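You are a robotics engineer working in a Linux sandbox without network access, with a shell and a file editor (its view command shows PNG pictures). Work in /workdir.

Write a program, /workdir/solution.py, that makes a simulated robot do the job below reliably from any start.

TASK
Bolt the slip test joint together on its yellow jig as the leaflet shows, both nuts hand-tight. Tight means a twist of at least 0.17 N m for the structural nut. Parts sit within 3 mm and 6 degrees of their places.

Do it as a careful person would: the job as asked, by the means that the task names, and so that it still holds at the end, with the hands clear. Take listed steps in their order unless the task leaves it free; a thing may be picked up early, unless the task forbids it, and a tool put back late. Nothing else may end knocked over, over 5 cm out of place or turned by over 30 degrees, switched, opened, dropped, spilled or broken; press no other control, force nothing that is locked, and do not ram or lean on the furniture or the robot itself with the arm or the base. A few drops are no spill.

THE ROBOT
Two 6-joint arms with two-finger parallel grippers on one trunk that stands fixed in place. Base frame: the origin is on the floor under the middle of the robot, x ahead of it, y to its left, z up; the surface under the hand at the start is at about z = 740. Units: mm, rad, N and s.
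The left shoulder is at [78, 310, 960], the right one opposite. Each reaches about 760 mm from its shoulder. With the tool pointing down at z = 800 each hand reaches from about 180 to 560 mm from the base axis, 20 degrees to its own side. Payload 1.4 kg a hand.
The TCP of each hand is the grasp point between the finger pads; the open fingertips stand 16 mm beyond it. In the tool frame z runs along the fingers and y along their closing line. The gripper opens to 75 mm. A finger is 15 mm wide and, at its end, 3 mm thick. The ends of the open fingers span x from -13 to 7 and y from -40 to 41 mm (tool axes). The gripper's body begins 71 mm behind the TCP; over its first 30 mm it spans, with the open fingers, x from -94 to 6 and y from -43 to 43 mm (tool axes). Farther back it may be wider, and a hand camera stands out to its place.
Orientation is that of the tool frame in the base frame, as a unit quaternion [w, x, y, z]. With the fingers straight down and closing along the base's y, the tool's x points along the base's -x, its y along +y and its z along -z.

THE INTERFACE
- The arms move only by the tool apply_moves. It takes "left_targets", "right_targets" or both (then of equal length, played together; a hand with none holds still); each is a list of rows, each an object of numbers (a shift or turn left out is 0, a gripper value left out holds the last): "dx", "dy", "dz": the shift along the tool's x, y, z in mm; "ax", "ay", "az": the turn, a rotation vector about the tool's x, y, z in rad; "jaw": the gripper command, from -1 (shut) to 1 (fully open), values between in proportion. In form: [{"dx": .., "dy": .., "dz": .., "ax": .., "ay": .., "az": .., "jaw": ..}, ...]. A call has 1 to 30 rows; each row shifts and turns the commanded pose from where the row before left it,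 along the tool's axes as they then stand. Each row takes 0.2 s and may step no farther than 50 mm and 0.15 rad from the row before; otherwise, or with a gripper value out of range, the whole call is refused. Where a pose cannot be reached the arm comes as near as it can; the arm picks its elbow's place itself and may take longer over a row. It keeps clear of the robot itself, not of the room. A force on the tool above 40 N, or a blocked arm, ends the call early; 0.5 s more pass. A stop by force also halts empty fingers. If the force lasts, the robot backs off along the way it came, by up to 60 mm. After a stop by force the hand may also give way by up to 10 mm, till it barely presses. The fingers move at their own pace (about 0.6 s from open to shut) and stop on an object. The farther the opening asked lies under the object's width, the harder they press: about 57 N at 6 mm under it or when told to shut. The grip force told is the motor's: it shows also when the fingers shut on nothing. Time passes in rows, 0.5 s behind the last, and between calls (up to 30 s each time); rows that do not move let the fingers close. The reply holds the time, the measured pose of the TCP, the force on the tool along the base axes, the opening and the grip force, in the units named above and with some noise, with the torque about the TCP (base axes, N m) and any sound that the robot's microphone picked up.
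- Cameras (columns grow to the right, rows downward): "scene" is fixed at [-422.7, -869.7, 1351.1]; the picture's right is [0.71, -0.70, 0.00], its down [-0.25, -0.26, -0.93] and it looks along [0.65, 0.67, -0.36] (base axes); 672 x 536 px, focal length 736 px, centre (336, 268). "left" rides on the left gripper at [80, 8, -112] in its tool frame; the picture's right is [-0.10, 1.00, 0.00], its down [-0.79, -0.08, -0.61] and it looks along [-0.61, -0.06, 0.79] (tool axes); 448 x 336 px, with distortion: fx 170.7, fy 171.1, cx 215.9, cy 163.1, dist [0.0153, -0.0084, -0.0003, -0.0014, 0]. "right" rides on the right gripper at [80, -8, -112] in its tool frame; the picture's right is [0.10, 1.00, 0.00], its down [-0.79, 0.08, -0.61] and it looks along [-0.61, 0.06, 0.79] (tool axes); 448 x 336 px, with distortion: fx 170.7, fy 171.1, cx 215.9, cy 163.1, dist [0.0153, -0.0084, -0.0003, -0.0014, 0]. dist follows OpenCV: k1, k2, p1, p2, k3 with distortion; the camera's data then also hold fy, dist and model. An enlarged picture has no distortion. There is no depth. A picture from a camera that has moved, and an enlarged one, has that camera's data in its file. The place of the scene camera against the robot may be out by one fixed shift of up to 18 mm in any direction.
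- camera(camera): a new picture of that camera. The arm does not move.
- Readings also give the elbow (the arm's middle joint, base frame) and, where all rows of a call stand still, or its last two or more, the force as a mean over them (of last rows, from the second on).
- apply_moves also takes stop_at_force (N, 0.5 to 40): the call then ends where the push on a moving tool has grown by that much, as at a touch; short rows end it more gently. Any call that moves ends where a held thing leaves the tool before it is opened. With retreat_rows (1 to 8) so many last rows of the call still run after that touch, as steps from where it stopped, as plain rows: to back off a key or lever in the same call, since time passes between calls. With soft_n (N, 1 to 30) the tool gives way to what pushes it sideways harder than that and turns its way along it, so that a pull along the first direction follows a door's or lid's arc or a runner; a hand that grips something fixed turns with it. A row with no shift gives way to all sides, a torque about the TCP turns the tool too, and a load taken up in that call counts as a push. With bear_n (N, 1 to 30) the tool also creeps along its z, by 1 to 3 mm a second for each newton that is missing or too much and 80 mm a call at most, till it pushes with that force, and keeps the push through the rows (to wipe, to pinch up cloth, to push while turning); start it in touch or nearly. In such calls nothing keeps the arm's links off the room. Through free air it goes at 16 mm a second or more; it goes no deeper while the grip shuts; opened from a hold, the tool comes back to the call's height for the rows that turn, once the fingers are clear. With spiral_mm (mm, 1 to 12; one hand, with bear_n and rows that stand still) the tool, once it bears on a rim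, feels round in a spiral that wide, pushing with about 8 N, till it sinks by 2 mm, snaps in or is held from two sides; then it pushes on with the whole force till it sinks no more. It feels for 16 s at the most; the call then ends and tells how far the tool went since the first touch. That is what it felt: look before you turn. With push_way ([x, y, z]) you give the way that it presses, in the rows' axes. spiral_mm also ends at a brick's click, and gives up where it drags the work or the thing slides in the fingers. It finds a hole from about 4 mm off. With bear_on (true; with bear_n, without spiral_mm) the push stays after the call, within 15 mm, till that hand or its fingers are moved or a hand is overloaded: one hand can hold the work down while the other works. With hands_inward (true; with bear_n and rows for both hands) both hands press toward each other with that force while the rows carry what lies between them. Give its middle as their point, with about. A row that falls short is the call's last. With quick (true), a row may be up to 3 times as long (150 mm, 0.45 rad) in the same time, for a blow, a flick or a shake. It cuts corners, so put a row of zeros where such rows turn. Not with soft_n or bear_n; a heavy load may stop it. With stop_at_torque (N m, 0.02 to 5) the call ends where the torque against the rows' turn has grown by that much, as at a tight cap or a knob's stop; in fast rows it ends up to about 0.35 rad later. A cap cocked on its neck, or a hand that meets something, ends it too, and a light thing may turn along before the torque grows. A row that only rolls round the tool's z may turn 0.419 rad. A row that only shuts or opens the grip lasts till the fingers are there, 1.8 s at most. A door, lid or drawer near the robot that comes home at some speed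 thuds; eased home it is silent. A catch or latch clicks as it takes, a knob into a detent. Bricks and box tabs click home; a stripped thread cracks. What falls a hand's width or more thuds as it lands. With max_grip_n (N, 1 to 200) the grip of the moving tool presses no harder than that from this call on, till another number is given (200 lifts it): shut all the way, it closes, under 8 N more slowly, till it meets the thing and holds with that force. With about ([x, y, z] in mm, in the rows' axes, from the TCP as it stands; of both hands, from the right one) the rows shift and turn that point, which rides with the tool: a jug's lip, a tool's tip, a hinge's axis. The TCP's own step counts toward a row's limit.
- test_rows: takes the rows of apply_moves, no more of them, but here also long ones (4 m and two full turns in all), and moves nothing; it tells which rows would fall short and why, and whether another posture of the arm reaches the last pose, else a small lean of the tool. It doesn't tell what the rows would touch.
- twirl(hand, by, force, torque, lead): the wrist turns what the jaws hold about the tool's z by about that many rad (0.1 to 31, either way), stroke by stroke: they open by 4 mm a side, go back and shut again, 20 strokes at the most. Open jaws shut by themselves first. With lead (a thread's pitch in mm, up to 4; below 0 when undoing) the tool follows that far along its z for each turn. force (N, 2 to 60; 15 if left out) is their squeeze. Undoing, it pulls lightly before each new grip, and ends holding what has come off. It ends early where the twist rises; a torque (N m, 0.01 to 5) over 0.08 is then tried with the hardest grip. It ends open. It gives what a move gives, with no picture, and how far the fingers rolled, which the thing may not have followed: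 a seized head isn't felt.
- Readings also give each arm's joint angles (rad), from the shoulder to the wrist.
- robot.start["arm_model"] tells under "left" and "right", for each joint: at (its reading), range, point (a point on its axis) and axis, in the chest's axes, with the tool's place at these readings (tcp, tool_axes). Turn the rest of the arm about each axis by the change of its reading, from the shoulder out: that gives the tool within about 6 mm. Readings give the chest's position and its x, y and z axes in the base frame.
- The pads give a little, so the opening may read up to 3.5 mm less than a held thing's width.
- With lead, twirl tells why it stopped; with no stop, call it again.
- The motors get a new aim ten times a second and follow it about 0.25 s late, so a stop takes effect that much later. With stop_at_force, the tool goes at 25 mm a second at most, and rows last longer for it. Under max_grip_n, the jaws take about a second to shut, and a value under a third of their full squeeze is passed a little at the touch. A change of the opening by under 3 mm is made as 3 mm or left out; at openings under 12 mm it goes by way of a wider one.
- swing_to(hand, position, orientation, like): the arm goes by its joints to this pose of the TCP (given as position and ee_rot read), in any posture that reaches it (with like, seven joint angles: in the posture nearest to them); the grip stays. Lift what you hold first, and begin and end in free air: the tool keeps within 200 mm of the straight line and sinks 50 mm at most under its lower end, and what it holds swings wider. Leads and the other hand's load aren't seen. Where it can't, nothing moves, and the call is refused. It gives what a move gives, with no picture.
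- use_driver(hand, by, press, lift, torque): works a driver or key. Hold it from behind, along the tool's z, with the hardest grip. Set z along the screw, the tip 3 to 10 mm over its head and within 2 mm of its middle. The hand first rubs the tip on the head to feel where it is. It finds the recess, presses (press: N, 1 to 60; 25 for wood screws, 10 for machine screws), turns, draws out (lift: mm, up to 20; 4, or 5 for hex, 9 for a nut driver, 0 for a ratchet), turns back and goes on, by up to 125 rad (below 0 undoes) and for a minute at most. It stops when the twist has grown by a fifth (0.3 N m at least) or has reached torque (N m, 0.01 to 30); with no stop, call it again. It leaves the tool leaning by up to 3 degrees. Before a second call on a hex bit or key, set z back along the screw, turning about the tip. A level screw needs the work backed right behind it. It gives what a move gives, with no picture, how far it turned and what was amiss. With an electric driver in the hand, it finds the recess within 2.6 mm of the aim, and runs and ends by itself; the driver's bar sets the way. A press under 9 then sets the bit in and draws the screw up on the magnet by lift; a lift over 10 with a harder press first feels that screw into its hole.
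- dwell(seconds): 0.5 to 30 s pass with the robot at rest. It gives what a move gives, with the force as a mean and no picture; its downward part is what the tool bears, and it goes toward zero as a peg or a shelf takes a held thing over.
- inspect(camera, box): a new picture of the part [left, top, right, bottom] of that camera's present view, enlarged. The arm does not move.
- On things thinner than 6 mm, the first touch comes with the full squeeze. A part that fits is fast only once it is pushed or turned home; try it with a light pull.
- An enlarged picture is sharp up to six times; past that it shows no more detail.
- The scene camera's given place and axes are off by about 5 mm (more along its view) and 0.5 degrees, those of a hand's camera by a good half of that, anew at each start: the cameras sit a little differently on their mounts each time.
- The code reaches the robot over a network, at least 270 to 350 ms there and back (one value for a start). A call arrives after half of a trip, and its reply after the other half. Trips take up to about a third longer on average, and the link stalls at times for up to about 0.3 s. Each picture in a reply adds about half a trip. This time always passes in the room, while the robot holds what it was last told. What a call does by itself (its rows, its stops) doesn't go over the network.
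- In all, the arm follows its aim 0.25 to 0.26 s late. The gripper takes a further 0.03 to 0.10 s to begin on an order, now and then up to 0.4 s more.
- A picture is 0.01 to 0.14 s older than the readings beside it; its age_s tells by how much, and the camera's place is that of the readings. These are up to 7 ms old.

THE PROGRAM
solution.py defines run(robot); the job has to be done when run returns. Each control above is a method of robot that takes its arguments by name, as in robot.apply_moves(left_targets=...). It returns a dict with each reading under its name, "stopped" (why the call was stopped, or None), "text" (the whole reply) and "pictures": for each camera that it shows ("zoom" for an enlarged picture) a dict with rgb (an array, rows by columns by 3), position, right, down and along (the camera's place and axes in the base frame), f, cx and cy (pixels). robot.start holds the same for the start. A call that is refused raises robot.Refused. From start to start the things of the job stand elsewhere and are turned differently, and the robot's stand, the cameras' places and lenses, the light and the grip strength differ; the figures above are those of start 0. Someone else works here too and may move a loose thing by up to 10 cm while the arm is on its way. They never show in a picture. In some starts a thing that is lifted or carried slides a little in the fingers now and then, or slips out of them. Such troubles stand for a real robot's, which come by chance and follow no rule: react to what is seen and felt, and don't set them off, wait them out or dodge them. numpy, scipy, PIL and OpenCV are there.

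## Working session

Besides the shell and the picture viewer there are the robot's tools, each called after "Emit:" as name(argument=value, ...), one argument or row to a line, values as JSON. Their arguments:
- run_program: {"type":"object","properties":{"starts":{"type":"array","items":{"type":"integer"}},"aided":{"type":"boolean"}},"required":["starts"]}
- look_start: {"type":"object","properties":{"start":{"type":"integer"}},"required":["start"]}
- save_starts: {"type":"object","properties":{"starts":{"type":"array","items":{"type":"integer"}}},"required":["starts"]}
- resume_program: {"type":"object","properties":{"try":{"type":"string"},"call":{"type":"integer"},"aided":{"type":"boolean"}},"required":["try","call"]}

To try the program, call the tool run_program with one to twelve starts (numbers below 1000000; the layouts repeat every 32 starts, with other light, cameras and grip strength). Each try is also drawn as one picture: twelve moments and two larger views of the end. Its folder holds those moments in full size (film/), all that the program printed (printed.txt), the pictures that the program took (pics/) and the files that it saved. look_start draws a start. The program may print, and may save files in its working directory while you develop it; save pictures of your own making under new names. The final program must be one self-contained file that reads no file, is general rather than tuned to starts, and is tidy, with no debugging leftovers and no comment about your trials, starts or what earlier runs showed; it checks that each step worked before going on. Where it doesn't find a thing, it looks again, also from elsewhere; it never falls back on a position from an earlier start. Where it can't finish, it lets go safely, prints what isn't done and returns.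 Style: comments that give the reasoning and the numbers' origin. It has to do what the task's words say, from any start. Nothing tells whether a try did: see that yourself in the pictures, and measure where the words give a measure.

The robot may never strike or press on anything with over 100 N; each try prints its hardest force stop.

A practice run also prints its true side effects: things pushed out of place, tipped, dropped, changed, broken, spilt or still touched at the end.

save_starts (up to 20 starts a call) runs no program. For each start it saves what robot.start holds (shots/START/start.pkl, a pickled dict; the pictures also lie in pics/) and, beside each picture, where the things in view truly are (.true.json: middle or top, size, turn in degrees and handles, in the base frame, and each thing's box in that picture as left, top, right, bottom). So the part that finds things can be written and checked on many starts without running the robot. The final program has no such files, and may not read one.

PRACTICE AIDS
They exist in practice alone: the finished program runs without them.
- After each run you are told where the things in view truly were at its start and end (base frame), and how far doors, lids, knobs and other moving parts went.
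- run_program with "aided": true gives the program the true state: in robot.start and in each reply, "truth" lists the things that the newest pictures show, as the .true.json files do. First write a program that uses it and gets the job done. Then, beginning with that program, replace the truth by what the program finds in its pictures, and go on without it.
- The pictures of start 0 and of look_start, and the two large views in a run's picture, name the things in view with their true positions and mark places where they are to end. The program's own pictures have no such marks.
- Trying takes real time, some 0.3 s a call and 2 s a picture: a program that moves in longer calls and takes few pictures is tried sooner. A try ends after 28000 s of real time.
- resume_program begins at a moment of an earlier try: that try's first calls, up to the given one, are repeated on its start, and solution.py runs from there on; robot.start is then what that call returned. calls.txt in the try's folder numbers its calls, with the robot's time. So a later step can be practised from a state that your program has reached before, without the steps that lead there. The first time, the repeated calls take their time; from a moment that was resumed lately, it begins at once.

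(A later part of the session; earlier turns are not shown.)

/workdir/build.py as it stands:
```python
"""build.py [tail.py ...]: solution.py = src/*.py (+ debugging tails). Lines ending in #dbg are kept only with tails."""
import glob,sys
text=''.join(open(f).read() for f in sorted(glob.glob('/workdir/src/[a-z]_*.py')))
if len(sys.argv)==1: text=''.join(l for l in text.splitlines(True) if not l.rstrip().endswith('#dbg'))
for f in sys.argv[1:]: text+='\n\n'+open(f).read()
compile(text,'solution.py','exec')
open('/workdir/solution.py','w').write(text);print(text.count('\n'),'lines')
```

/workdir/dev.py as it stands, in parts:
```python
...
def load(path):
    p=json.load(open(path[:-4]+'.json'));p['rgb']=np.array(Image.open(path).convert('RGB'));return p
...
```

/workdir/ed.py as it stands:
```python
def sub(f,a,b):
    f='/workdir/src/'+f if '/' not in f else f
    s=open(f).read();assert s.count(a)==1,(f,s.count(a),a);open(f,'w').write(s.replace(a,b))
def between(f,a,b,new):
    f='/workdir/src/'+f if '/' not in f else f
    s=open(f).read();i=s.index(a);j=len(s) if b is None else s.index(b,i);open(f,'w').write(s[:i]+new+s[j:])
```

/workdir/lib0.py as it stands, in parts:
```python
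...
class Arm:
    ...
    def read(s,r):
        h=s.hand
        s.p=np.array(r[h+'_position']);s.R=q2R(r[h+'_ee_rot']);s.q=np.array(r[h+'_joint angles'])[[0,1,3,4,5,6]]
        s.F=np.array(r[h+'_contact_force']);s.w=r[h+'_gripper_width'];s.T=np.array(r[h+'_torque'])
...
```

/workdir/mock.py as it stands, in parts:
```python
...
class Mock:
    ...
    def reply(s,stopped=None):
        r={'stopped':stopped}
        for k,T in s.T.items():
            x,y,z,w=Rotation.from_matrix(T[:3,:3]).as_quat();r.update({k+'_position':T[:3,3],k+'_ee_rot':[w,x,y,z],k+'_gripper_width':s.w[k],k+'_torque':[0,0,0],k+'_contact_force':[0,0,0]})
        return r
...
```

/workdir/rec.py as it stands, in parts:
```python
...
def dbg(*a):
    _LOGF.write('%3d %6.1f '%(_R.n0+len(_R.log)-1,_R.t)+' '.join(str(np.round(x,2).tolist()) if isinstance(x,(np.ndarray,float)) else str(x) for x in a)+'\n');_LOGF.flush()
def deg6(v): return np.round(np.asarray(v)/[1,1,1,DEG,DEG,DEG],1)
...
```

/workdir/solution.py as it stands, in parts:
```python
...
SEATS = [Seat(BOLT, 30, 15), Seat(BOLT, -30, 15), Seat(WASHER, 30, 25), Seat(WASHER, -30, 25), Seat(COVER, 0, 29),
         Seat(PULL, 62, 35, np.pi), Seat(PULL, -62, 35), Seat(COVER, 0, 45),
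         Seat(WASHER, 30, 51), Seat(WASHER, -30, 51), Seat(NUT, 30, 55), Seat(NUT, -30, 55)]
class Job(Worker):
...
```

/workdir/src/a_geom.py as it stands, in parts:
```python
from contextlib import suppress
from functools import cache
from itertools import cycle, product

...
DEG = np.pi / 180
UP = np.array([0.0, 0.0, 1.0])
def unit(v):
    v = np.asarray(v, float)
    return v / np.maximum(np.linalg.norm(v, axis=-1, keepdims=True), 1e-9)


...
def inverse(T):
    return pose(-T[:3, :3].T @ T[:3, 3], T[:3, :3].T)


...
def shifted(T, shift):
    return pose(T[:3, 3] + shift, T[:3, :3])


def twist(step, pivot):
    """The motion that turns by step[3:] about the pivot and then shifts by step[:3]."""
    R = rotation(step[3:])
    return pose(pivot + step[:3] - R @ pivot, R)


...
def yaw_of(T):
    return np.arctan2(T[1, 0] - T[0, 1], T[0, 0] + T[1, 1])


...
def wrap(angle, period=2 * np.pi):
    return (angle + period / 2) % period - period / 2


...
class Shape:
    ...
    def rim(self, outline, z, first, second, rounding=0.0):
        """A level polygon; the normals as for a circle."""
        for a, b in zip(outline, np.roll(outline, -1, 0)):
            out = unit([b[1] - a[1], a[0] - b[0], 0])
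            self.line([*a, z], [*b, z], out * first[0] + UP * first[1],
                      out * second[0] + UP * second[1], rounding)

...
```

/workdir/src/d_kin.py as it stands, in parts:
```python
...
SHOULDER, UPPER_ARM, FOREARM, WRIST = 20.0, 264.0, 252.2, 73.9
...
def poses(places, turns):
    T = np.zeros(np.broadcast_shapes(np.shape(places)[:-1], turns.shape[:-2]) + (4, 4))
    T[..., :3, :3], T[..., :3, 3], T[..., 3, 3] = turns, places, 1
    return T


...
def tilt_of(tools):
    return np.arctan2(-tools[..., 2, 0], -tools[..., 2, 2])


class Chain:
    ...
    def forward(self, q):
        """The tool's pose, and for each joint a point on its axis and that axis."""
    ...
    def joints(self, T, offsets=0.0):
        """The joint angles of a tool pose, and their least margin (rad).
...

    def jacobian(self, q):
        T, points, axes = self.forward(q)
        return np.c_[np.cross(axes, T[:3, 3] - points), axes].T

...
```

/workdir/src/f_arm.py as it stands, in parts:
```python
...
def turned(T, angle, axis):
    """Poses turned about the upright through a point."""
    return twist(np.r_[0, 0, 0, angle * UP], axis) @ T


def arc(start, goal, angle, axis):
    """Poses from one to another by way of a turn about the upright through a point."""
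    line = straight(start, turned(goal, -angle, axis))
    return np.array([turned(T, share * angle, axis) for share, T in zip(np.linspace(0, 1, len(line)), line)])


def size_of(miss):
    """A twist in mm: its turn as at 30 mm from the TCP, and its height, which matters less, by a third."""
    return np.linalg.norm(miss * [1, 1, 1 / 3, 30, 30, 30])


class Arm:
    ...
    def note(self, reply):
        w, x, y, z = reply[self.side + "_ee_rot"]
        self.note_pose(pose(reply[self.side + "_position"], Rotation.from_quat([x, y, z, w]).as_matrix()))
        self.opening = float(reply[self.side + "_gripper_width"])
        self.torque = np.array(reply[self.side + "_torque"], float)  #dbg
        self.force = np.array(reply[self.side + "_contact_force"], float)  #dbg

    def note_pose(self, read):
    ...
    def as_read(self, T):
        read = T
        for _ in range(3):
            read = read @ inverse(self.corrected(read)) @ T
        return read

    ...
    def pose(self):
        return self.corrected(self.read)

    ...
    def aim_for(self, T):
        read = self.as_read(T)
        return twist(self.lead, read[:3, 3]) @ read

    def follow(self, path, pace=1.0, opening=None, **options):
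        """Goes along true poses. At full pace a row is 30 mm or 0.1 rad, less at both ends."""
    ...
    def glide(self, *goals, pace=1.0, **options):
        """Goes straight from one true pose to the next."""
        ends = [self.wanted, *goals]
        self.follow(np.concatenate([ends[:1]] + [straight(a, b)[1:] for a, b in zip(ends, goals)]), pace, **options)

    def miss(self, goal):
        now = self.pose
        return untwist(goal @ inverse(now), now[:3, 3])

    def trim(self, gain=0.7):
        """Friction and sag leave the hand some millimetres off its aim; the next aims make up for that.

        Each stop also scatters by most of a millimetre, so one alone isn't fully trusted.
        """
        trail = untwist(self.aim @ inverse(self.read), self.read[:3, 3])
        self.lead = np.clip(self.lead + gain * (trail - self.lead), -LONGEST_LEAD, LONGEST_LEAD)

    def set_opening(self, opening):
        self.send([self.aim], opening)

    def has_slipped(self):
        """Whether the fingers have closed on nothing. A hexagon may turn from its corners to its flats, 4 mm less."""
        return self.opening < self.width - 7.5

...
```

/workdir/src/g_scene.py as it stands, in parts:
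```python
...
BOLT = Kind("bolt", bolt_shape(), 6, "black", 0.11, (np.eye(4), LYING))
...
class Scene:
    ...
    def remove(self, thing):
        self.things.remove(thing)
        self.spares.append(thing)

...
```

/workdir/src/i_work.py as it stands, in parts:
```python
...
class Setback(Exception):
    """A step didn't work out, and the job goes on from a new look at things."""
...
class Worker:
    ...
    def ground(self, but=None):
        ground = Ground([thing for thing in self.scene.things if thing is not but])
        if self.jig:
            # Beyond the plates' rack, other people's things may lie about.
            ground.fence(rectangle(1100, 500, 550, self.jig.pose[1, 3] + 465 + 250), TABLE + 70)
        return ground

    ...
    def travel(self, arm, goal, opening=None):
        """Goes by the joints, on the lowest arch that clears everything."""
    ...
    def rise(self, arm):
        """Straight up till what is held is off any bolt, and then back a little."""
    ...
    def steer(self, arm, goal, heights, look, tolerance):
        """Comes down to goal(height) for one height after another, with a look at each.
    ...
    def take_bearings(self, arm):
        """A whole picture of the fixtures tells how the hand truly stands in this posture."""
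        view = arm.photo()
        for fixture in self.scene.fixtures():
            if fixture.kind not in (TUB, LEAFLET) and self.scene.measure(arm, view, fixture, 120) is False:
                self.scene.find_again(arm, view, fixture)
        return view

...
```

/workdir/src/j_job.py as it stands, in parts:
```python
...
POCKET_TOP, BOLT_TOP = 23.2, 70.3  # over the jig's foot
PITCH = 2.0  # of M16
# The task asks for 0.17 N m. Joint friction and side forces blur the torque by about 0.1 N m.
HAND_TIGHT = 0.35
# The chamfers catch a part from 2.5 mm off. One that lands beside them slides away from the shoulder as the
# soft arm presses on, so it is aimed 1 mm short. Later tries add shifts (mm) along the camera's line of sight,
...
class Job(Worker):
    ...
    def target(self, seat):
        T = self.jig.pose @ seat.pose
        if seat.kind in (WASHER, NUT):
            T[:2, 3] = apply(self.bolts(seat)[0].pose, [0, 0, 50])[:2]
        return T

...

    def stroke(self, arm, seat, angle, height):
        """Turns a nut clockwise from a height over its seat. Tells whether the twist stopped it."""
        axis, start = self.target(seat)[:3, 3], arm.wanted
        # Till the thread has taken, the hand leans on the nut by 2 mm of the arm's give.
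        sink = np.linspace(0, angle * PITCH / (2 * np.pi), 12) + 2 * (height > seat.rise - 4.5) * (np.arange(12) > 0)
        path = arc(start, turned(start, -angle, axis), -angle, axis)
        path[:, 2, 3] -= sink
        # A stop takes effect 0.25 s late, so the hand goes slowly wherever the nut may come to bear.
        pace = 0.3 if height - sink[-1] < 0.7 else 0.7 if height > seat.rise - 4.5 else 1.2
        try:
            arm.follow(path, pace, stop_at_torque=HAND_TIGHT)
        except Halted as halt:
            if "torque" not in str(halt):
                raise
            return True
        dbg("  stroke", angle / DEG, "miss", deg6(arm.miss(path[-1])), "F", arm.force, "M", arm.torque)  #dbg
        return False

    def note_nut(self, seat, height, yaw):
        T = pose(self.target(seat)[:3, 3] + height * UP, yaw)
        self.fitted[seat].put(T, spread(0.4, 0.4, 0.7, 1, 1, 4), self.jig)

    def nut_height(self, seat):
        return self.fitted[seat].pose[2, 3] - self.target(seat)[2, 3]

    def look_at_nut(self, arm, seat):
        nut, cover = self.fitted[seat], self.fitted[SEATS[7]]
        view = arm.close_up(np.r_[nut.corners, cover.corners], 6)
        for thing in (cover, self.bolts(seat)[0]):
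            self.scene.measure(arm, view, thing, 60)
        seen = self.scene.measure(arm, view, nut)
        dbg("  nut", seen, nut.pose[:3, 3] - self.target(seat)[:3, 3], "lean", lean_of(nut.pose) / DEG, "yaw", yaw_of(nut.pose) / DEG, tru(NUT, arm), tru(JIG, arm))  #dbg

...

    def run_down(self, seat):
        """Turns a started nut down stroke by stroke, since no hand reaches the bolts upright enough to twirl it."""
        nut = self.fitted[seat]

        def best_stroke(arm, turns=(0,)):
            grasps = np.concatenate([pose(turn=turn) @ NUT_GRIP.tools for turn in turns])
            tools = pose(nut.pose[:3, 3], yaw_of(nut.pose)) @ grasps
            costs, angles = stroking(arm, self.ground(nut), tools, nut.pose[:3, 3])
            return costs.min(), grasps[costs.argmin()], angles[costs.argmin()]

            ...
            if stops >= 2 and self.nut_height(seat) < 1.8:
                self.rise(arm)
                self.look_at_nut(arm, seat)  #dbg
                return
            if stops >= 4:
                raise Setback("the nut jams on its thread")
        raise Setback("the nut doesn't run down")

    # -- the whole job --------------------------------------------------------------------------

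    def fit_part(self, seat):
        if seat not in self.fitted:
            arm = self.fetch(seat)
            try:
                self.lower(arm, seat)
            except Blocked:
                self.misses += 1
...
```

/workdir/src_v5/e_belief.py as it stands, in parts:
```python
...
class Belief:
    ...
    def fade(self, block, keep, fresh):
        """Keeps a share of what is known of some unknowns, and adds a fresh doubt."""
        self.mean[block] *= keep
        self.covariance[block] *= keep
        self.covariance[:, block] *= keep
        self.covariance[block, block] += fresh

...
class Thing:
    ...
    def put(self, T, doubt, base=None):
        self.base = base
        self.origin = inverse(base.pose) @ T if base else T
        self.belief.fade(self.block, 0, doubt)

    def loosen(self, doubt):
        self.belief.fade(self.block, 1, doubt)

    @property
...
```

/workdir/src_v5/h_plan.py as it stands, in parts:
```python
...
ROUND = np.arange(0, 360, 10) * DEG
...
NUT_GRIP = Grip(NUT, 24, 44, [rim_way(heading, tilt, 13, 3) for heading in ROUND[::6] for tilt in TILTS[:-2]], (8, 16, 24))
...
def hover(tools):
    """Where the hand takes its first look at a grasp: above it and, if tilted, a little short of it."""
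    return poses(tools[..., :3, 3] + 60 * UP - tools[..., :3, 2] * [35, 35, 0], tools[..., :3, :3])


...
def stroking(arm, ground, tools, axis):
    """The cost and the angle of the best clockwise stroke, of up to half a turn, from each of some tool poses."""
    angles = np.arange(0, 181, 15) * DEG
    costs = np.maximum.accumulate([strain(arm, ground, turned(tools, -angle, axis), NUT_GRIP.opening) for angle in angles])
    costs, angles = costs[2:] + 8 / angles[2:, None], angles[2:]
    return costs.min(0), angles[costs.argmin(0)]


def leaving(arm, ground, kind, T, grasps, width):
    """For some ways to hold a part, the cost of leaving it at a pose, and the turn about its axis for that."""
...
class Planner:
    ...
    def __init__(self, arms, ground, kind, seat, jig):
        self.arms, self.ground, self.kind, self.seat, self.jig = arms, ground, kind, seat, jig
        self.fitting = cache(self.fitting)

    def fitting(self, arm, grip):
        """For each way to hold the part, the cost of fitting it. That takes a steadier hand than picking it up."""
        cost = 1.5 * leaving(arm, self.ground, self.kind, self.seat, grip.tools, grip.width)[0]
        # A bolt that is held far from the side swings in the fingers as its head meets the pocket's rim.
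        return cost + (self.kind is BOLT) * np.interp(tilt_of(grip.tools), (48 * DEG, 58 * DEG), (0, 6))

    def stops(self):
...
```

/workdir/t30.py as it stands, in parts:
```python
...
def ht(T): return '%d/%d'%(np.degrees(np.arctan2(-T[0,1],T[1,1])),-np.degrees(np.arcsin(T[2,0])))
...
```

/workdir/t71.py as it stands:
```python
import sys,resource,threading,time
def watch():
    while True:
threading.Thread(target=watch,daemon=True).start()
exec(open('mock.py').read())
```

```bash
cd /workdir; cat ed.py; cat > e1.py <<'EOF'
from ed import *
# 1 no reference cycle
sub('src/a_geom.py','from functools import cache\n','')
sub('src/h_plan.py','''        self.fitting = cache(self.fitting)
''','''        self.fittings = {}
''')
sub('src/h_plan.py','''        cost = 1.5 * leaving(arm, self.ground, self.kind, self.seat, grip.tools, grip.width)[0]
        # A bolt that is held far from the side swings in the fingers as its head meets the pocket's rim.
        return cost + (self.kind is BOLT) * np.interp(tilt_of(grip.tools), (48 * DEG, 58 * DEG), (0, 6))
''','''        if (arm, grip) not in self.fittings:
            cost = 1.5 * leaving(arm, self.ground, self.kind, self.seat, grip.tools, grip.width)[0]
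            # A bolt that is held far from the side swings in the fingers as its head meets the pocket's rim.
            swing = (self.kind is BOLT) * np.interp(tilt_of(grip.tools), (48 * DEG, 58 * DEG), (0, 6))
            self.fittings[arm, grip] = cost + swing
        return self.fittings[arm, grip]
''')
# 2 reach guard
sub('src/d_kin.py','''    def jacobian(self, q):''','''    def within_reach(self, T):
        """Poses drawn toward the shoulder where need be, so that the elbow stays bent by a third of a radian."""
        reached, points, _ = self.forward(self.joints(T)[0])
        span = points[..., 3, :] - points[..., 1, :] + (T - reached)[..., :3, 3]
        excess = np.maximum(np.linalg.norm(span, axis=-1, keepdims=True) - (UPPER_ARM + FOREARM) * np.cos(0.16), 0)
        return poses(T[..., :3, 3] - excess * unit(span), T[..., :3, :3])

    def jacobian(self, q):''')
sub('src/f_arm.py','''        read = self.as_read(T)
        return twist(self.lead, read[:3, 3]) @ read
''','''        read = self.as_read(T)
        return self.chain.within_reach(twist(self.lead, read[:3, 3]) @ read)
''')
sub('src/f_arm.py','''        self.torque = np.array(reply[self.side + "_torque"], float)  #dbg
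        self.force = np.array(reply[self.side + "_contact_force"], float)  #dbg
''','''        self.force, self.torque = (np.array(reply[self.side + key], float) for key in ("_contact_force", "_torque"))
''')
sub('src/f_arm.py','''    def has_slipped(self):''','''    def twist_about(self, axis):
        """The torque (N m) on the hand about the upright through a point."""
        return (self.torque + np.cross(self.pose[:3, 3] - axis, self.force) / 1000)[2]

    def has_slipped(self):''')
# 5 washers' turn
sub('src/e_belief.py','''        self.belief.fade(self.block, 0, doubt)

    def loosen(self, doubt):
        self.belief.fade(self.block, 1, doubt)
''','''        self.loosen(doubt, 0)

    def loosen(self, doubt, keep=1):
        # No picture tells how a round thing is turned, so that is left as it was first taken.
        shows = np.r_[np.ones(5), self.kind.alike <= 6]
        self.belief.fade(self.block, keep, doubt * np.outer(shows, shows))
''')
# 3 nuts
between('src/j_job.py','# The task asks for 0.17 N m.','# The chamfers catch','''# The task asks for 0.17 N m. Joint friction adds about 0.1 N m to the twist that is read and blurs it by as
# much again, and a nut that is hand-tight should not come loose at a touch.
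HAND_TIGHT = 0.55
SNAG = 0.35  # N m more, by which a running nut is taken to have met something
''')
between('src/j_job.py','    def stroke(self, arm','    def note_nut','''    def stroke(self, arm, seat, angle, height):
        """Spins a nut clockwise from a height over its seat. Tells whether the twist stopped it."""
        axis, start = self.target(seat)[:3, 3], arm.wanted
        # Till the thread has taken, the hand goes slowly and leans on the nut by 2 mm of the arm's give.
        starting = height > seat.rise - 4.5
        path = arc(start, turned(start, -angle, axis), -angle, axis)
        path[1:, 2, 3] -= np.linspace(0, angle * LEAD, len(path))[1:] + 2 * starting
        try:
            arm.follow(path, 0.7 if starting else 1.2, stop_at_torque=SNAG)
        except Halted as halt:
            if "torque" not in str(halt):
                raise
            return True
        dbg("  stroke", angle / DEG, "miss", deg6(arm.miss(path[-1])), "F", arm.force, "M", arm.torque)  #dbg
        return False

    def tighten(self, arm, seat, angle):
        """Turns a nut on step by step, and reads its twist after each. Tells whether it has become hand-tight."""
        axis, start = self.target(seat)[:3, 3], arm.wanted
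        turn, step = 0.0, 3 * DEG
        while turn < angle:
            turn = min(turn + step, angle)
            arm.glide(shifted(turned(start, -turn, axis), -turn * LEAD * UP))
            lack = HAND_TIGHT - arm.twist_about(axis)
            dbg("  tighten", turn / DEG, "twist", float(HAND_TIGHT - lack), "open", arm.opening, "F", arm.force)  #dbg
            if lack <= 0:
                return True
            # Once a nut bears, its twist grows by about 1.3 N m a radian; a step makes up half of what lacks.
            step = np.clip(lack / 2.6, 2 * DEG, 2 * step)
        return False

''')
sub('src/j_job.py','PITCH = 2.0  # of M16','LEAD = 2.0 / (2 * np.pi)  # mm a radian, at the pitch of M16')
between('src/j_job.py','    def run_down(self, seat):','    # -- the whole job','''    def best_stroke(self, arm, nut, turns=(0,)):
        """The cost, the grasp and the angle of the best stroke on a nut, as it stands or turned a little."""
        grasps = np.concatenate([pose(turn=yaw_of(nut.pose) + turn) @ NUT_GRIP.tools for turn in turns])
        costs, angles = stroking(arm, self.ground(nut), pose(nut.pose[:3, 3]) @ grasps, nut.pose[:3, 3])
        return costs.min(), grasps[costs.argmin()], angles[costs.argmin()]

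    def grip_nut(self, arm, seat):
        """Takes a fresh grip on a nut that is on its bolt, and tells by what angle the hand can turn from there."""
        nut = self.fitted[seat]

        def tool(height=0):
            return shifted(grasp, nut.pose[:3, 3] + height * UP)

        for _ in range(4):
            (cost, grasp, angle), yaw = self.best_stroke(arm, nut), yaw_of(nut.pose)
            dbg(" regrip", arm.side, ht(tool()), "cost", float(cost), angle / DEG)  #dbg
            if not np.isfinite(cost):
                raise Setback("the nut is out of reach")
            if arm is self.out and np.linalg.norm(arm.pose[:3, 3] - nut.middle) < 20:
                back = wrap(yaw_of(tool() @ inverse(arm.wanted)) - np.pi / 2) + np.pi / 2
                arm.follow(arc(arm.wanted, tool(1), back, nut.pose[:3, 3]), 1.4)
                self.look_at_nut(arm, seat)
                arm.trim(0.5)
                dbg("  back, miss", deg6(arm.miss(tool())))  #dbg
                if size_of(arm.miss(tool())) > 2:
                    arm.glide(tool())
            else:
                if self.out:
                    self.rise(self.out)
                self.travel(arm, hover(tool()), NUT_GRIP.opening)
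                self.take_bearings(arm)
                self.look_at_nut(arm, seat)
                self.steer(arm, tool, (22, 0), lambda: self.look_at_nut(arm, seat), 2)
            # The fingers line up a nut that is turned by some degrees. For more, the stroke is chosen anew:
            # at the end of its reach, the hand can't simply turn further back.
            if abs(wrap(yaw_of(nut.pose) - yaw, np.pi / 3)) < 7 * DEG and size_of(arm.miss(tool())) < 6:
                break
        else:
            raise Setback("the hand doesn't get to the nut")
        arm.set_opening(0)
        dbg("  shut", arm.opening, deg6(arm.miss(tool())), "F", arm.force, "M", arm.torque)  #dbg
        if arm.opening < NUT_GRIP.width - 5:
            self.last_seen = nut.middle
            self.scene.remove(self.fitted.pop(seat))
            raise Setback("the nut is not on its bolt")
        self.note_nut(seat, self.nut_height(seat), yaw)
        return angle

    def run_down(self, seat):
        """Turns a started nut down stroke by stroke, since no hand reaches the bolts upright enough to twirl it."""
        nut = self.fitted[seat]
        arm = min(self.arms, key=lambda arm: self.best_stroke(arm, nut, ROUND[:6:2])[0] + 0.6 * (arm is not self.out))
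        stops = 0
        # The thread is under eight turns long, and a stroke is about a flat at the least.
        for _ in range(48):
            angle = self.grip_nut(arm, seat)
            height, yaw, before = self.nut_height(seat), yaw_of(nut.pose), arm.pose
            # A stop takes effect 0.25 s late, so the hand feels its way wherever the nut may come to bear.
            feeling = stops or height - angle * LEAD < 0.6
            stopped = self.tighten(arm, seat, angle) if feeling else self.stroke(arm, seat, angle, height)
            turn = wrap(yaw_of(arm.pose @ inverse(before)) + np.pi / 2) - np.pi / 2
            self.note_nut(seat, height + turn * LEAD, yaw + turn)
            arm.set_opening(NUT_GRIP.opening)
            dbg("  turned", turn / DEG, stopped)  #dbg
            # It is tight when it sits on its washer, and a fresh grip meets the twist again at once.
            stops = (stops + 1 if -turn < 15 * DEG else 1) if stopped else 0
            if stops >= 2 and self.nut_height(seat) < 1.8:
                self.rise(arm)
                self.look_at_nut(arm, seat)  #dbg
                return
            if stops >= 4:
                raise Setback("the nut jams on its thread")
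        raise Setback("the nut doesn't run down")

''')
EOF
python e1.py; grep -n "PITCH" src/*.py; cat mock.py
```

```text
def sub(f,a,b):
    f='/workdir/src/'+f if '/' not in f else f
    s=open(f).read();assert s.count(a)==1,(f,s.count(a),a);open(f,'w').write(s.replace(a,b))
def between(f,a,b,new):
    f='/workdir/src/'+f if '/' not in f else f
    s=open(f).read();i=s.index(a);j=len(s) if b is None else s.index(b,i);open(f,'w').write(s[:i]+new+s[j:])
"""mock.py START..: runs the whole flow against a perfect robot with stubbed vision (finds Python errors, bad rows, collisions)."""
import t30
from t30 import *
import dev
G=dev.__dict__
for k in ('tru',): G[k]=lambda *a:''
G['ht']=ht;G['checkpoint']=lambda job:None;G['restore']=lambda job:None
class Refused(Exception): pass
class Mock:
    Refused=Refused
    def __init__(s,st):
        s.start=pickle.load(open('shots/%d/start.pkl'%st,'rb'));s.T={k:read_of(s.start,k) for k in('left','right')};s.w={'left':75.,'right':75.};s.t=0;s.turn={};s.calls=0;s.pics=0;s.minm=9;s.worst=(99,)
    def reply(s,stopped=None):
        r={'stopped':stopped}
        for k,T in s.T.items():
            x,y,z,w=Rotation.from_matrix(T[:3,:3]).as_quat();r.update({k+'_position':T[:3,3],k+'_ee_rot':[w,x,y,z],k+'_gripper_width':s.w[k],k+'_torque':[0,0,0],k+'_contact_force':[0,0,0]})
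        return r
    def apply_moves(s,left_targets=None,right_targets=None,stop_at_torque=None,**kw):
        k='left' if left_targets else 'right';rows=left_targets or right_targets;arm=next(a for a in s.job.arms if a.side==k);assert 1<=len(rows)<=30;s.calls+=1;s.t+=.8
        for row in rows:
            v=np.array([row[c] for c in ROW_KEYS]);assert np.isfinite(v).all()
            if np.linalg.norm(v[:3])>50 or np.linalg.norm(v[3:])>.15: raise Refused('step %s'%v)
        for row in rows:
            v=np.array([row[c] for c in ROW_KEYS]);T=s.T[k]@pose(v[:3],rotation(v[3:]));s.t+=.2
            m=arm.chain.joints(T)[1];s.minm=min(s.minm,m)
            if m<=0: print('   UNREACHABLE',k,T[:3,3],ht(T));return {**s.reply(),'out of reach':1}
            if stop_at_torque:
                b=np.sign(T[1,3]-s.job.jig.pose[1,3]);d=-yaw_of(T@inverse(s.T[k]))
                if s.turn.get(b,0)+d>6.6*2*np.pi: return s.reply('the torque rose')
                s.turn[b]=s.turn.get(b,0)+d
            s.T[k]=T
            if 'jaw' in row:
                s.w[k]=(row['jaw']+1)*37.5
                if row['jaw']==-1: s.w[k]=s.width()
        return s.reply()
def photo(arm,box=None):
    v=type('V',(),{})();v.read=arm.read;arm.robot.t+=.5;arm.robot.pics+=1;return arm.place(v)
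Arm.photo=photo;Arm.find_fingers=lambda a:True;Arm.find_held=lambda a,v,c:True;Scene.measure=lambda *a:True
for st in map(int,sys.argv[1:] if __name__=='__main__' else []):
    VERB[0]=bool(os.environ.get('V'));t0=time.time()
    R=Mock(st);job=Job(R);R.job=job;_,S,J,d=build(st)
    for t in S.things: job.scene.add(t.kind,t.pose,d)
    job.jig=job.scene.loose(JIG)[0];job.survey=lambda:None
    for k in NEEDED:
        if len(job.scene.loose(k))<NEEDED[k]: print('  only',len(job.scene.loose(k)),k.name)
    take=job.take
    def take2(m): R.width=lambda:m.grip.width-1;take(m)
    job.take=take2;job.scan=lambda *a:None
    try: job.work()
    except Setback as e: print('  gave up',e)
    job.stand_back();print(st,'done',len(job.done),'time %.0f calls %d pics %d min margin %.3f real %.0f'%(R.t,R.calls,R.pics,R.minm,time.time()-t0),flush=True)
```

```bash
cd /workdir; python - <<'EOF'
from ed import *
sub('src/j_job.py','nut.middle) < 20:','nut.middle) < 25:')
sub('./mock.py',"k+'_torque':[0,0,0]","k+'_torque':[0,0,s.tw]")
sub('./mock.py',"s.worst=(99,)","s.worst=(99,);s.tw=0")
between('./mock.py',"            if stop_at_torque:","            s.T[k]=T","""            s.tw=0
            if s.w[k]==23 and not arm.held and 'jaw' not in row:
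                b=np.sign(T[1,3]-s.job.jig.pose[1,3]);s.turn[b]=s.turn.get(b,0)-yaw_of(T@inverse(s.T[k]))
                s.tw=.08+max(0,1.3*(s.turn[b]-6.4*2*np.pi))
                if stop_at_torque and s.tw>stop_at_torque+.1: s.T[k]=T;return s.reply('the torque rose')
""")
EOF
cat t71.py; (V=1 python mock.py 10 | tail -22 | cut -c1-150) & python t71.py 3 | tail -5; wait
```

```text
import sys,resource,threading,time
def watch():
    while True:
threading.Thread(target=watch,daemon=True).start()
exec(open('mock.py').read())
rss 182 peak 243; rss 190 peak 243; rss 220 peak 243; rss 228 peak 243; rss 183 peak 243; rss 182 peak 243; rss 198 peak 243; 3 done 12 time 972 calls 410 pics 207 min margin 0.083 real 58
  tighten 120.0 twist 0.16 open 23.0 F [0.0, 0.0, 0.0]
  turned -120.0 False
 regrip right 90/48 cost 4.77 120.0
  nut True [0.0, 0.0, -1.12] lean 0.0 yaw -30.0  
  back, miss [0.0, 0.0, -1.0, -0.0, 0.0, 0.0]
  shut 23.0 [0.0, 0.0, -1.0, -0.0, 0.0, 0.0] F [0.0, 0.0, 0.0] M [0.0, 0.0, 0.0]
  tighten 3.0 twist 0.22 open 23.0 F [0.0, 0.0, 0.0]
  tighten 9.0 twist 0.36 open 23.0 F [0.0, 0.0, 0.0]
  tighten 13.25 twist 0.45 open 23.0 F [0.0, 0.0, 0.0]
  tighten 15.37 twist 0.5 open 23.0 F [0.0, 0.0, 0.0]
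  tighten 17.37 twist 0.55 open 23.0 F [0.0, 0.0, 0.0]
  tighten 19.37 twist 0.59 open 23.0 F [0.0, 0.0, 0.0]
  turned -19.37 True
 regrip right 70/35 cost 5.48 90.0
  nut True [0.0, 0.0, -1.23] lean 0.0 yaw -49.37  
  back, miss [-0.0, -0.0, -1.0, -0.0, 0.0, -0.0]
  shut 23.0 [-0.0, -0.0, -1.0, -0.0, 0.0, -0.0] F [0.0, 0.0, 0.0] M [0.0, 0.0, 0.0]
  tighten 3.0 twist 0.66 open 23.0 F [0.0, 0.0, 0.0]
  turned -3.0 True
  nut True [0.0, 0.0, -1.24] lean 0.0 yaw -52.37  
 travel right [270.0, -450.0, 1000.0] [0, 0, 0, 0, 100, 100]
10 done 12 time 1030 calls 436 pics 212 min margin 0.106 real 64
```

```bash
cd /workdir; python - <<'EOF'
import pickle,glob,collections
c=collections.Counter();ex={}
for f in glob.glob('runs/018_start*/rec.pkl'):
    for n,kw,r in pickle.load(open(f,'rb')):
        for k in r:
            if not k.startswith(('left_','right_')): c[k[:50]]+=1;ex[k[:50]]=str(r[k])[:80]
for k in c: print(c[k],k,'|',ex[k].replace('\n',' '))
EOF
cat > tail_probe.py <<'EOF'
# ---- probes the nuts after the job (development only)
_work=Job.work
def _probe(job,seat,angles,limit):
    nut=job.fitted[seat];arm=min(job.arms,key=lambda arm:job.best_stroke(arm,nut,ROUND[:6:2])[0]+0.6*(arm is not job.out))
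    job.grip_nut(arm,seat);start,axis,before,yaw=arm.wanted,job.target(seat)[:3,3],arm.pose,yaw_of(nut.pose);out=[]
    for a in angles:
        arm.glide(turned(start,-a*DEG,axis));tw=arm.twist_about(axis);r=_R.log[-1][2]
        out.append('%.1f:%.2f/%.1f%s'%(-yaw_of(arm.pose@inverse(before))/DEG,tw,arm.opening,''.join(str(r[k]) for k in r if 'sound' in k or 'heard' in k)))
        if tw>limit: break
    job.note_nut(seat,job.nut_height(seat),yaw+yaw_of(arm.pose@inverse(before)))
    arm.set_opening(44);job.look_at_nut(arm,seat);dbg('PROBE',seat.y,' '.join(out));job.rise(arm)
def _work2(job):
    _work(job);k=int(abs(_R.start['left_position'][0]*10))%4
    _probe(job,SEATS[10],(1,2,3,4,5,4,3,2,1,0,-1,-2,-3,-4,-6,-8) if k%2 else (1,2,3,4,5),9)
    _probe(job,SEATS[11],range(2,56,3),(0.8,1.0,1.2,1.0)[k])
Job.work=_work2
EOF
python build.py rec.py tail_probe.py; python -c "import ast;ast.parse(open('solution.py').read())"
```

```text
4317 stopped | None
4317 text | time_s: 990.3 left_position: [265.3, 450.5, 1000.0] left_ee_rot: [-0.025, 0.001,
2590 time_s | 990.3
2590 chest position | [-0.1, 0.1, 959.9]
2590 chest axes | [[1.0, 0.0, 0.0], [0.0, 1.0, 0.0], [0.0, 0.0, 1.0]]
4317 truth | [{'name': 'cover plate', 'centre': [551.0, 0.0, 789.0], 'size': [116.0, 50.0, 6.
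4317 pictures | {}
7 arm_model | {'left': {'at': [-0.62308, 0.07435, 0.0, 1.72212, 1.34094, 1.57795, -0.61802], '
1424 right joints allow a turn about the tool's z of | [2.793, -1.571]
4 3.43 times; it has an f, cx and cy of its own | 
306 taken | 
78 2.24 times; it has an f, cx and cy of its own | 
1159 left joints allow a turn about the tool's z of | [1.571, -2.793]
6 3.40 times; it has an f, cx and cy of its own | 
59 2.21 times; it has an f, cx and cy of its own | 
53 2.20 times; it has an f, cx and cy of its own | 
3 4.28 times; it has an f, cx and cy of its own | 
6 3.66 times; it has an f, cx and cy of its own | 
7 3.64 times; it has an f, cx and cy of its own | 
11 3.71 times; it has an f, cx and cy of its own | 
3 2.14 times; it has an f, cx and cy of its own | 
4 2.41 times; it has an f, cx and cy of its own | 
6 2.63 times; it has an f, cx and cy of its own | 
3 2.94 times; it has an f, cx and cy of its own | 
4 3.13 times; it has an f, cx and cy of its own | 
6 3.05 times; it has an f, cx and cy of its own | 
5 3.70 times; it has an f, cx and cy of its own | 
1 4.34 times; it has an f, cx and cy of its own | 
8 3.68 times; it has an f, cx and cy of its own | 
4 3.58 times; it has an f, cx and cy of its own | 
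2 stopped in row 7 (right hand) | the torque grew by the amount asked; the commanded pose is now the measured one
1 4.78 times; it has an f, cx and cy of its own | 
3 3.98 times; it has an f, cx and cy of its own | 
6 3.62 times; it has an f, cx and cy of its own | 
8 3.72 times; it has an f, cx and cy of its own | 
2 4.60 times; it has an f, cx and cy of its own | 
1 3.85 times; it has an f, cx and cy of its own | 
7 3.82 times; it has an f, cx and cy of its own | 
5 1.69 times; it has an f, cx and cy of its own | 
5 1.80 times; it has an f, cx and cy of its own | 
2 1.90 times; it has an f, cx and cy of its own | 
2 2.03 times; it has an f, cx and cy of its own | 
7 2.04 times; it has an f, cx and cy of its own | 
5 3.91 times; it has an f, cx and cy of its own | 
24 5.99 times; it has an f, cx and cy of its own | 
42 5.97 times; it has an f, cx and cy of its own | 
100 5.96 times; it has an f, cx and cy of its own | 
3 2.75 times; it has an f, cx and cy of its own | 
2 3.12 times; it has an f, cx and cy of its own | 
6 3.47 times; it has an f, cx and cy of its own | 
8 3.90 times; it has an f, cx and cy of its own | 
9 3.75 times; it has an f, cx and cy of its own | 
1 2.71 times; it has an f, cx and cy of its own | 
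4 3.09 times; it has an f, cx and cy of its own | 
2 3.38 times; it has an f, cx and cy of its own | 
8 3.79 times; it has an f, cx and cy of its own | 
3 3.61 times; it has an f, cx and cy of its own | 
4 3.24 times; it has an f, cx and cy of its own | 
7 3.45 times; it has an f, cx and cy of its own | 
4 3.92 times; it has an f, cx and cy of its own | 
4 3.96 times; it has an f, cx and cy of its own | 
4 1.93 times; it has an f, cx and cy of its own | 
3 2.02 times; it has an f, cx and cy of its own | 
4 2.39 times; it has an f, cx and cy of its own | 
3 2.65 times; it has an f, cx and cy of its own | 
5 3.08 times; it has an f, cx and cy of its own | 
7 2.53 times; it has an f, cx and cy of its own | 
7 2.66 times; it has an f, cx and cy of its own | 
7 2.79 times; it has an f, cx and cy of its own | 
4 2.83 times; it has an f, cx and cy of its own | 
3 3.20 times; it has an f, cx and cy of its own | 
5 2.38 times; it has an f, cx and cy of its own | 
5 2.86 times; it has an f, cx and cy of its own | 
5 3.14 times; it has an f, cx and cy of its own | 
6 3.41 times; it has an f, cx and cy of its own | 
4 3.60 times; it has an f, cx and cy of its own | 
3 3.27 times; it has an f, cx and cy of its own | 
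6 2.29 times; it has an f, cx and cy of its own | 
1 1.62 times; it has an f, cx and cy of its own | 
3 1.65 times; it has an f, cx and cy of its own | 
13 2.28 times; it has an f, cx and cy of its own | 
7 3.54 times; it has an f, cx and cy of its own | 
4 3.87 times; it has an f, cx and cy of its own | 
2 3.74 times; it has an f, cx and cy of its own | 
8 3.77 times; it has an f, cx and cy of its own | 
2 1.85 times; it has an f, cx and cy of its own | 
2 2.17 times; it has an f, cx and cy of its own | 
3 2.49 times; it has an f, cx and cy of its own | 
6 2.67 times; it has an f, cx and cy of its own | 
6 3.04 times; it has an f, cx and cy of its own | 
7 2.87 times; it has an f, cx and cy of its own | 
3 3.30 times; it has an f, cx and cy of its own | 
2 3.39 times; it has an f, cx and cy of its own | 
2 1.89 times; it has an f, cx and cy of its own | 
7 2.19 times; it has an f, cx and cy of its own | 
3 2.40 times; it has an f, cx and cy of its own | 
7 2.35 times; it has an f, cx and cy of its own | 
2 2.92 times; it has an f, cx and cy of its own | 
30 5.98 times; it has an f, cx and cy of its own | 
3 2.55 times; it has an f, cx and cy of its own | 
6 2.99 times; it has an f, cx and cy of its own | 
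3 3.33 times; it has an f, cx and cy of its own | 
2 3.19 times; it has an f, cx and cy of its own | 
11 3.76 times; it has an f, cx and cy of its own | 
5 5.95 times; it has an f, cx and cy of its own | 
3 2.68 times; it has an f, cx and cy of its own | 
6 3.48 times; it has an f, cx and cy of its own | 
9 3.83 times; it has an f, cx and cy of its own | 
5 2.64 times; it has an f, cx and cy of its own | 
3 3.01 times; it has an f, cx and cy of its own | 
3 3.16 times; it has an f, cx and cy of its own | 
3 2.95 times; it has an f, cx and cy of its own | 
4 2.77 times; it has an f, cx and cy of its own | 
5 2.31 times; it has an f, cx and cy of its own | 
4 2.51 times; it has an f, cx and cy of its own | 
6 2.27 times; it has an f, cx and cy of its own | 
3 2.48 times; it has an f, cx and cy of its own | 
6 2.25 times; it has an f, cx and cy of its own | 
7 2.34 times; it has an f, cx and cy of its own | 
4 2.56 times; it has an f, cx and cy of its own | 
6 2.30 times; it has an f, cx and cy of its own | 
2 2.97 times; it has an f, cx and cy of its own | 
1 stopped in row 26 (left hand) | the torque grew by the amount asked; the commanded pose is now the measured one
2 2.85 times; it has an f, cx and cy of its own | 
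4 stopped in row 4 (left hand) | the torque grew by the amount asked; the commanded pose is now the measured one
5 3.56 times; it has an f, cx and cy of its own | 
6 2.44 times; it has an f, cx and cy of its own | 
2 2.81 times; it has an f, cx and cy of its own | 
5 3.06 times; it has an f, cx and cy of its own | 
6 3.29 times; it has an f, cx and cy of its own | 
2 2.60 times; it has an f, cx and cy of its own | 
5 3.03 times; it has an f, cx and cy of its own | 
2 3.07 times; it has an f, cx and cy of its own | 
2 2.42 times; it has an f, cx and cy of its own | 
4 2.37 times; it has an f, cx and cy of its own | 
3 2.23 times; it has an f, cx and cy of its own | 
4 2.18 times; it has an f, cx and cy of its own | 
1 stopped in row 5 (left hand) | the torque grew by the amount asked; the commanded pose is now the measured one
3 2.15 times; it has an f, cx and cy of its own | 
2 2.36 times; it has an f, cx and cy of its own | 
1 2.84 times; it has an f, cx and cy of its own | 
12 3.42 times; it has an f, cx and cy of its own | 
1 4.58 times; it has an f, cx and cy of its own | 
5 3.88 times; it has an f, cx and cy of its own | 
3 3.86 times; it has an f, cx and cy of its own | 
2 1.95 times; it has an f, cx and cy of its own | 
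3 1.72 times; it has an f, cx and cy of its own | 
3 1.74 times; it has an f, cx and cy of its own | 
7 2.09 times; it has an f, cx and cy of its own | 
2 2.11 times; it has an f, cx and cy of its own | 
6 2.05 times; it has an f, cx and cy of its own | 
2 4.39 times; it has an f, cx and cy of its own | 
3 3.73 times; it has an f, cx and cy of its own | 
4 2.46 times; it has an f, cx and cy of its own | 
2 2.78 times; it has an f, cx and cy of its own | 
5 3.15 times; it has an f, cx and cy of its own | 
3 3.21 times; it has an f, cx and cy of its own | 
9 3.80 times; it has an f, cx and cy of its own | 
1 4.16 times; it has an f, cx and cy of its own | 
5 3.93 times; it has an f, cx and cy of its own | 
2 4.06 times; it has an f, cx and cy of its own | 
1 2.96 times; it has an f, cx and cy of its own | 
2 3.44 times; it has an f, cx and cy of its own | 
5 4.21 times; it has an f, cx and cy of its own | 
4 4.07 times; it has an f, cx and cy of its own | 
1 3.95 times; it has an f, cx and cy of its own | 
6 3.89 times; it has an f, cx and cy of its own | 
4 3.97 times; it has an f, cx and cy of its own | 
4 2.01 times; it has an f, cx and cy of its own | 
4 2.70 times; it has an f, cx and cy of its own | 
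2 3.10 times; it has an f, cx and cy of its own | 
2 2.59 times; it has an f, cx and cy of its own | 
3 3.11 times; it has an f, cx and cy of its own | 
3 3.37 times; it has an f, cx and cy of its own | 
5 3.26 times; it has an f, cx and cy of its own | 
5 2.22 times; it has an f, cx and cy of its own | 
3 1.67 times; it has an f, cx and cy of its own | 
1 4.09 times; it has an f, cx and cy of its own | 
2 4.42 times; it has an f, cx and cy of its own | 
3 4.36 times; it has an f, cx and cy of its own | 
4 stopped in row 7 (left hand) | the held thing left the tool; the commanded pose is now the measured one
5 3.99 times; it has an f, cx and cy of its own | 
3 4.29 times; it has an f, cx and cy of its own | 
1 4.38 times; it has an f, cx and cy of its own | 
8 1.70 times; it has an f, cx and cy of its own | 
6 3.55 times; it has an f, cx and cy of its own | 
7 3.49 times; it has an f, cx and cy of its own | 
2 1.77 times; it has an f, cx and cy of its own | 
3 2.54 times; it has an f, cx and cy of its own | 
4 2.93 times; it has an f, cx and cy of its own | 
2 4.13 times; it has an f, cx and cy of its own | 
4 2.98 times; it has an f, cx and cy of its own | 
2 4.25 times; it has an f, cx and cy of its own | 
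2 4.17 times; it has an f, cx and cy of its own | 
2 3.25 times; it has an f, cx and cy of its own | 
3 2.58 times; it has an f, cx and cy of its own | 
3 2.33 times; it has an f, cx and cy of its own | 
6 2.32 times; it has an f, cx and cy of its own | 
10 2.26 times; it has an f, cx and cy of its own | 
1 stopped in row 11 (left hand) | the torque grew by the amount asked; the commanded pose is now the measured one
2 stopped in row 3 (left hand) | the torque grew by the amount asked; the commanded pose is now the measured one
1 3.23 times; it has an f, cx and cy of its own | 
4 3.46 times; it has an f, cx and cy of its own | 
1 4.76 times; it has an f, cx and cy of its own | 
1 4.82 times; it has an f, cx and cy of its own | 
2 4.90 times; it has an f, cx and cy of its own | 
1 4.88 times; it has an f, cx and cy of its own | 
4 5.18 times; it has an f, cx and cy of its own | 
1 5.02 times; it has an f, cx and cy of its own | 
1 5.19 times; it has an f, cx and cy of its own | 
2 5.15 times; it has an f, cx and cy of its own | 
1 5.27 times; it has an f, cx and cy of its own | 
1 5.36 times; it has an f, cx and cy of its own | 
1 5.40 times; it has an f, cx and cy of its own | 
3 5.49 times; it has an f, cx and cy of its own | 
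2 5.52 times; it has an f, cx and cy of its own | 
2 stopped in row 8 (right hand) | the torque grew by the amount asked; the commanded pose is now the measured one
3 5.25 times; it has an f, cx and cy of its own | 
7 stopped in row 3 (right hand) | the force on the tool passed its limit at 40 N (the readings are from after the 
1 5.24 times; it has an f, cx and cy of its own | 
11 right hand out of reach, approached as far as the  | row 5 (row 5: joint 6 at its end (1 is at the shoulder); short by 14.0 mm and 0.
1 5.33 times; it has an f, cx and cy of its own | 
5 stopped in row 5 (right hand) | the force on the tool passed its limit at 40 N (the readings are from after the 
1 5.44 times; it has an f, cx and cy of its own | 
1 5.16 times; it has an f, cx and cy of its own | 
1 4.65 times; it has an f, cx and cy of its own | 
1 4.68 times; it has an f, cx and cy of its own | 
3 2.72 times; it has an f, cx and cy of its own | 
3 4.03 times; it has an f, cx and cy of its own | 
7 3.57 times; it has an f, cx and cy of its own | 
1 1.96 times; it has an f, cx and cy of its own | 
5 3.36 times; it has an f, cx and cy of its own | 
1 3.53 times; it has an f, cx and cy of its own | 
7 3.84 times; it has an f, cx and cy of its own | 
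2 3.94 times; it has an f, cx and cy of its own | 
2 4.01 times; it has an f, cx and cy of its own | 
3 3.28 times; it has an f, cx and cy of its own | 
1 2.45 times; it has an f, cx and cy of its own | 
3 2.62 times; it has an f, cx and cy of its own | 
3 2.69 times; it has an f, cx and cy of its own | 
2 2.91 times; it has an f, cx and cy of its own | 
4 3.17 times; it has an f, cx and cy of its own | 
6 3.63 times; it has an f, cx and cy of its own | 
1 1.64 times; it has an f, cx and cy of its own | 
3 3.31 times; it has an f, cx and cy of its own | 
3 3.51 times; it has an f, cx and cy of its own | 
2 1.51 times; it has an f, cx and cy of its own | 
1 1.91 times; it has an f, cx and cy of its own | 
4 2.57 times; it has an f, cx and cy of its own | 
5 3.02 times; it has an f, cx and cy of its own | 
2 1.94 times; it has an f, cx and cy of its own | 
2 2.16 times; it has an f, cx and cy of its own | 
4 3.34 times; it has an f, cx and cy of its own | 
3 4.11 times; it has an f, cx and cy of its own | 
4 6.00 times; it has an f, cx and cy of its own | 
4 2.43 times; it has an f, cx and cy of its own | 
4 2.73 times; it has an f, cx and cy of its own | 
1 4.95 times; it has an f, cx and cy of its own | 
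2 4.81 times; it has an f, cx and cy of its own | 
2 5.05 times; it has an f, cx and cy of its own | 
1 5.00 times; it has an f, cx and cy of its own | 
3 3.52 times; it has an f, cx and cy of its own | 
2 5.01 times; it has an f, cx and cy of its own | 
4 5.11 times; it has an f, cx and cy of its own | 
3 5.23 times; it has an f, cx and cy of its own | 
2 5.14 times; it has an f, cx and cy of its own | 
1 5.26 times; it has an f, cx and cy of its own | 
4 5.13 times; it has an f, cx and cy of its own | 
2 4.53 times; it has an f, cx and cy of its own | 
1 4.27 times; it has an f, cx and cy of its own | 
1 1.75 times; it has an f, cx and cy of its own | 
4 3.67 times; it has an f, cx and cy of its own | 
1 4.63 times; it has an f, cx and cy of its own | 
4 4.05 times; it has an f, cx and cy of its own | 
3 3.78 times; it has an f, cx and cy of its own | 
4 1.84 times; it has an f, cx and cy of its own | 
1 4.18 times; it has an f, cx and cy of its own | 
2 3.18 times; it has an f, cx and cy of its own | 
2 3.81 times; it has an f, cx and cy of its own | 
3 1.61 times; it has an f, cx and cy of its own | 
1 4.12 times; it has an f, cx and cy of its own | 
1 4.40 times; it has an f, cx and cy of its own | 
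1 4.32 times; it has an f, cx and cy of its own | 
1 4.31 times; it has an f, cx and cy of its own | 
4 1.78 times; it has an f, cx and cy of its own | 
2 2.89 times; it has an f, cx and cy of its own | 
4 2.88 times; it has an f, cx and cy of its own | 
3 2.74 times; it has an f, cx and cy of its own | 
1 stopped in row 24 (left hand) | the torque grew by the amount asked; the commanded pose is now the measured one
2 4.24 times; it has an f, cx and cy of its own | 
4 5.06 times; it has an f, cx and cy of its own | 
1 5.29 times; it has an f, cx and cy of its own | 
7 stopped in row 4 (right hand) | the force on the tool passed its limit at 46 N (the readings are from after the 
2 4.08 times; it has an f, cx and cy of its own | 
1 4.43 times; it has an f, cx and cy of its own | 
1 1.86 times; it has an f, cx and cy of its own | 
1 4.45 times; it has an f, cx and cy of its own | 
1 2.61 times; it has an f, cx and cy of its own | 
3 3.00 times; it has an f, cx and cy of its own | 
2 3.32 times; it has an f, cx and cy of its own | 
2 3.59 times; it has an f, cx and cy of its own | 
2 1.92 times; it has an f, cx and cy of its own | 
2 2.50 times; it has an f, cx and cy of its own | 
2 2.12 times; it has an f, cx and cy of its own | 
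1 1.48 times; it has an f, cx and cy of its own | 
1 2.13 times; it has an f, cx and cy of its own | 
2 1.98 times; it has an f, cx and cy of its own | 
1 1.76 times; it has an f, cx and cy of its own | 
5 2.07 times; it has an f, cx and cy of its own | 
3 2.47 times; it has an f, cx and cy of its own | 
2 2.82 times; it has an f, cx and cy of its own | 
2 4.04 times; it has an f, cx and cy of its own | 
7 2.10 times; it has an f, cx and cy of its own | 
2 2.08 times; it has an f, cx and cy of its own | 
1 stopped in row 9 (left hand) | the torque grew by the amount asked; the commanded pose is now the measured one
1 1.97 times; it has an f, cx and cy of its own | 
1 4.50 times; it has an f, cx and cy of its own | 
1 4.59 times; it has an f, cx and cy of its own | 
1 4.75 times; it has an f, cx and cy of its own | 
1 4.73 times; it has an f, cx and cy of its own | 
2 4.97 times; it has an f, cx and cy of its own | 
1 4.93 times; it has an f, cx and cy of its own | 
1 5.10 times; it has an f, cx and cy of its own | 
1 5.12 times; it has an f, cx and cy of its own | 
1 5.07 times; it has an f, cx and cy of its own | 
1 stopped in row 11 (right hand) | the torque grew by the amount asked; the commanded pose is now the measured one
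1 4.98 times; it has an f, cx and cy of its own | 
1 4.62 times; it has an f, cx and cy of its own | 
1 4.89 times; it has an f, cx and cy of its own | 
1 4.49 times; it has an f, cx and cy of its own | 
4 3.65 times; it has an f, cx and cy of its own | 
2 4.26 times; it has an f, cx and cy of its own | 
1 4.14 times; it has an f, cx and cy of its own | 
1 1.88 times; it has an f, cx and cy of its own | 
1 4.02 times; it has an f, cx and cy of its own | 
1 4.22 times; it has an f, cx and cy of its own | 
1 4.33 times; it has an f, cx and cy of its own | 
2 3.50 times; it has an f, cx and cy of its own | 
1 3.69 times; it has an f, cx and cy of its own | 
1 2.06 times; it has an f, cx and cy of its own | 
23 stops so far | 15, the hardest at 81 N
1 stopped in row 1 (right hand) | the force on the tool passed its limit at 40 N (the readings are from after the 
1 stopped in row 2 (right hand) | the force on the tool passed its limit at 40 N (the readings are from after the 
1 4.52 times; it has an f, cx and cy of its own | 
1 1.87 times; it has an f, cx and cy of its own | 
1 1.55 times; it has an f, cx and cy of its own | 
2 3.35 times; it has an f, cx and cy of its own | 
1 2.90 times; it has an f, cx and cy of its own | 
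2416 lines
```

```bash
cd /workdir; cp -r src src_v6
```

```text
(no output)
```

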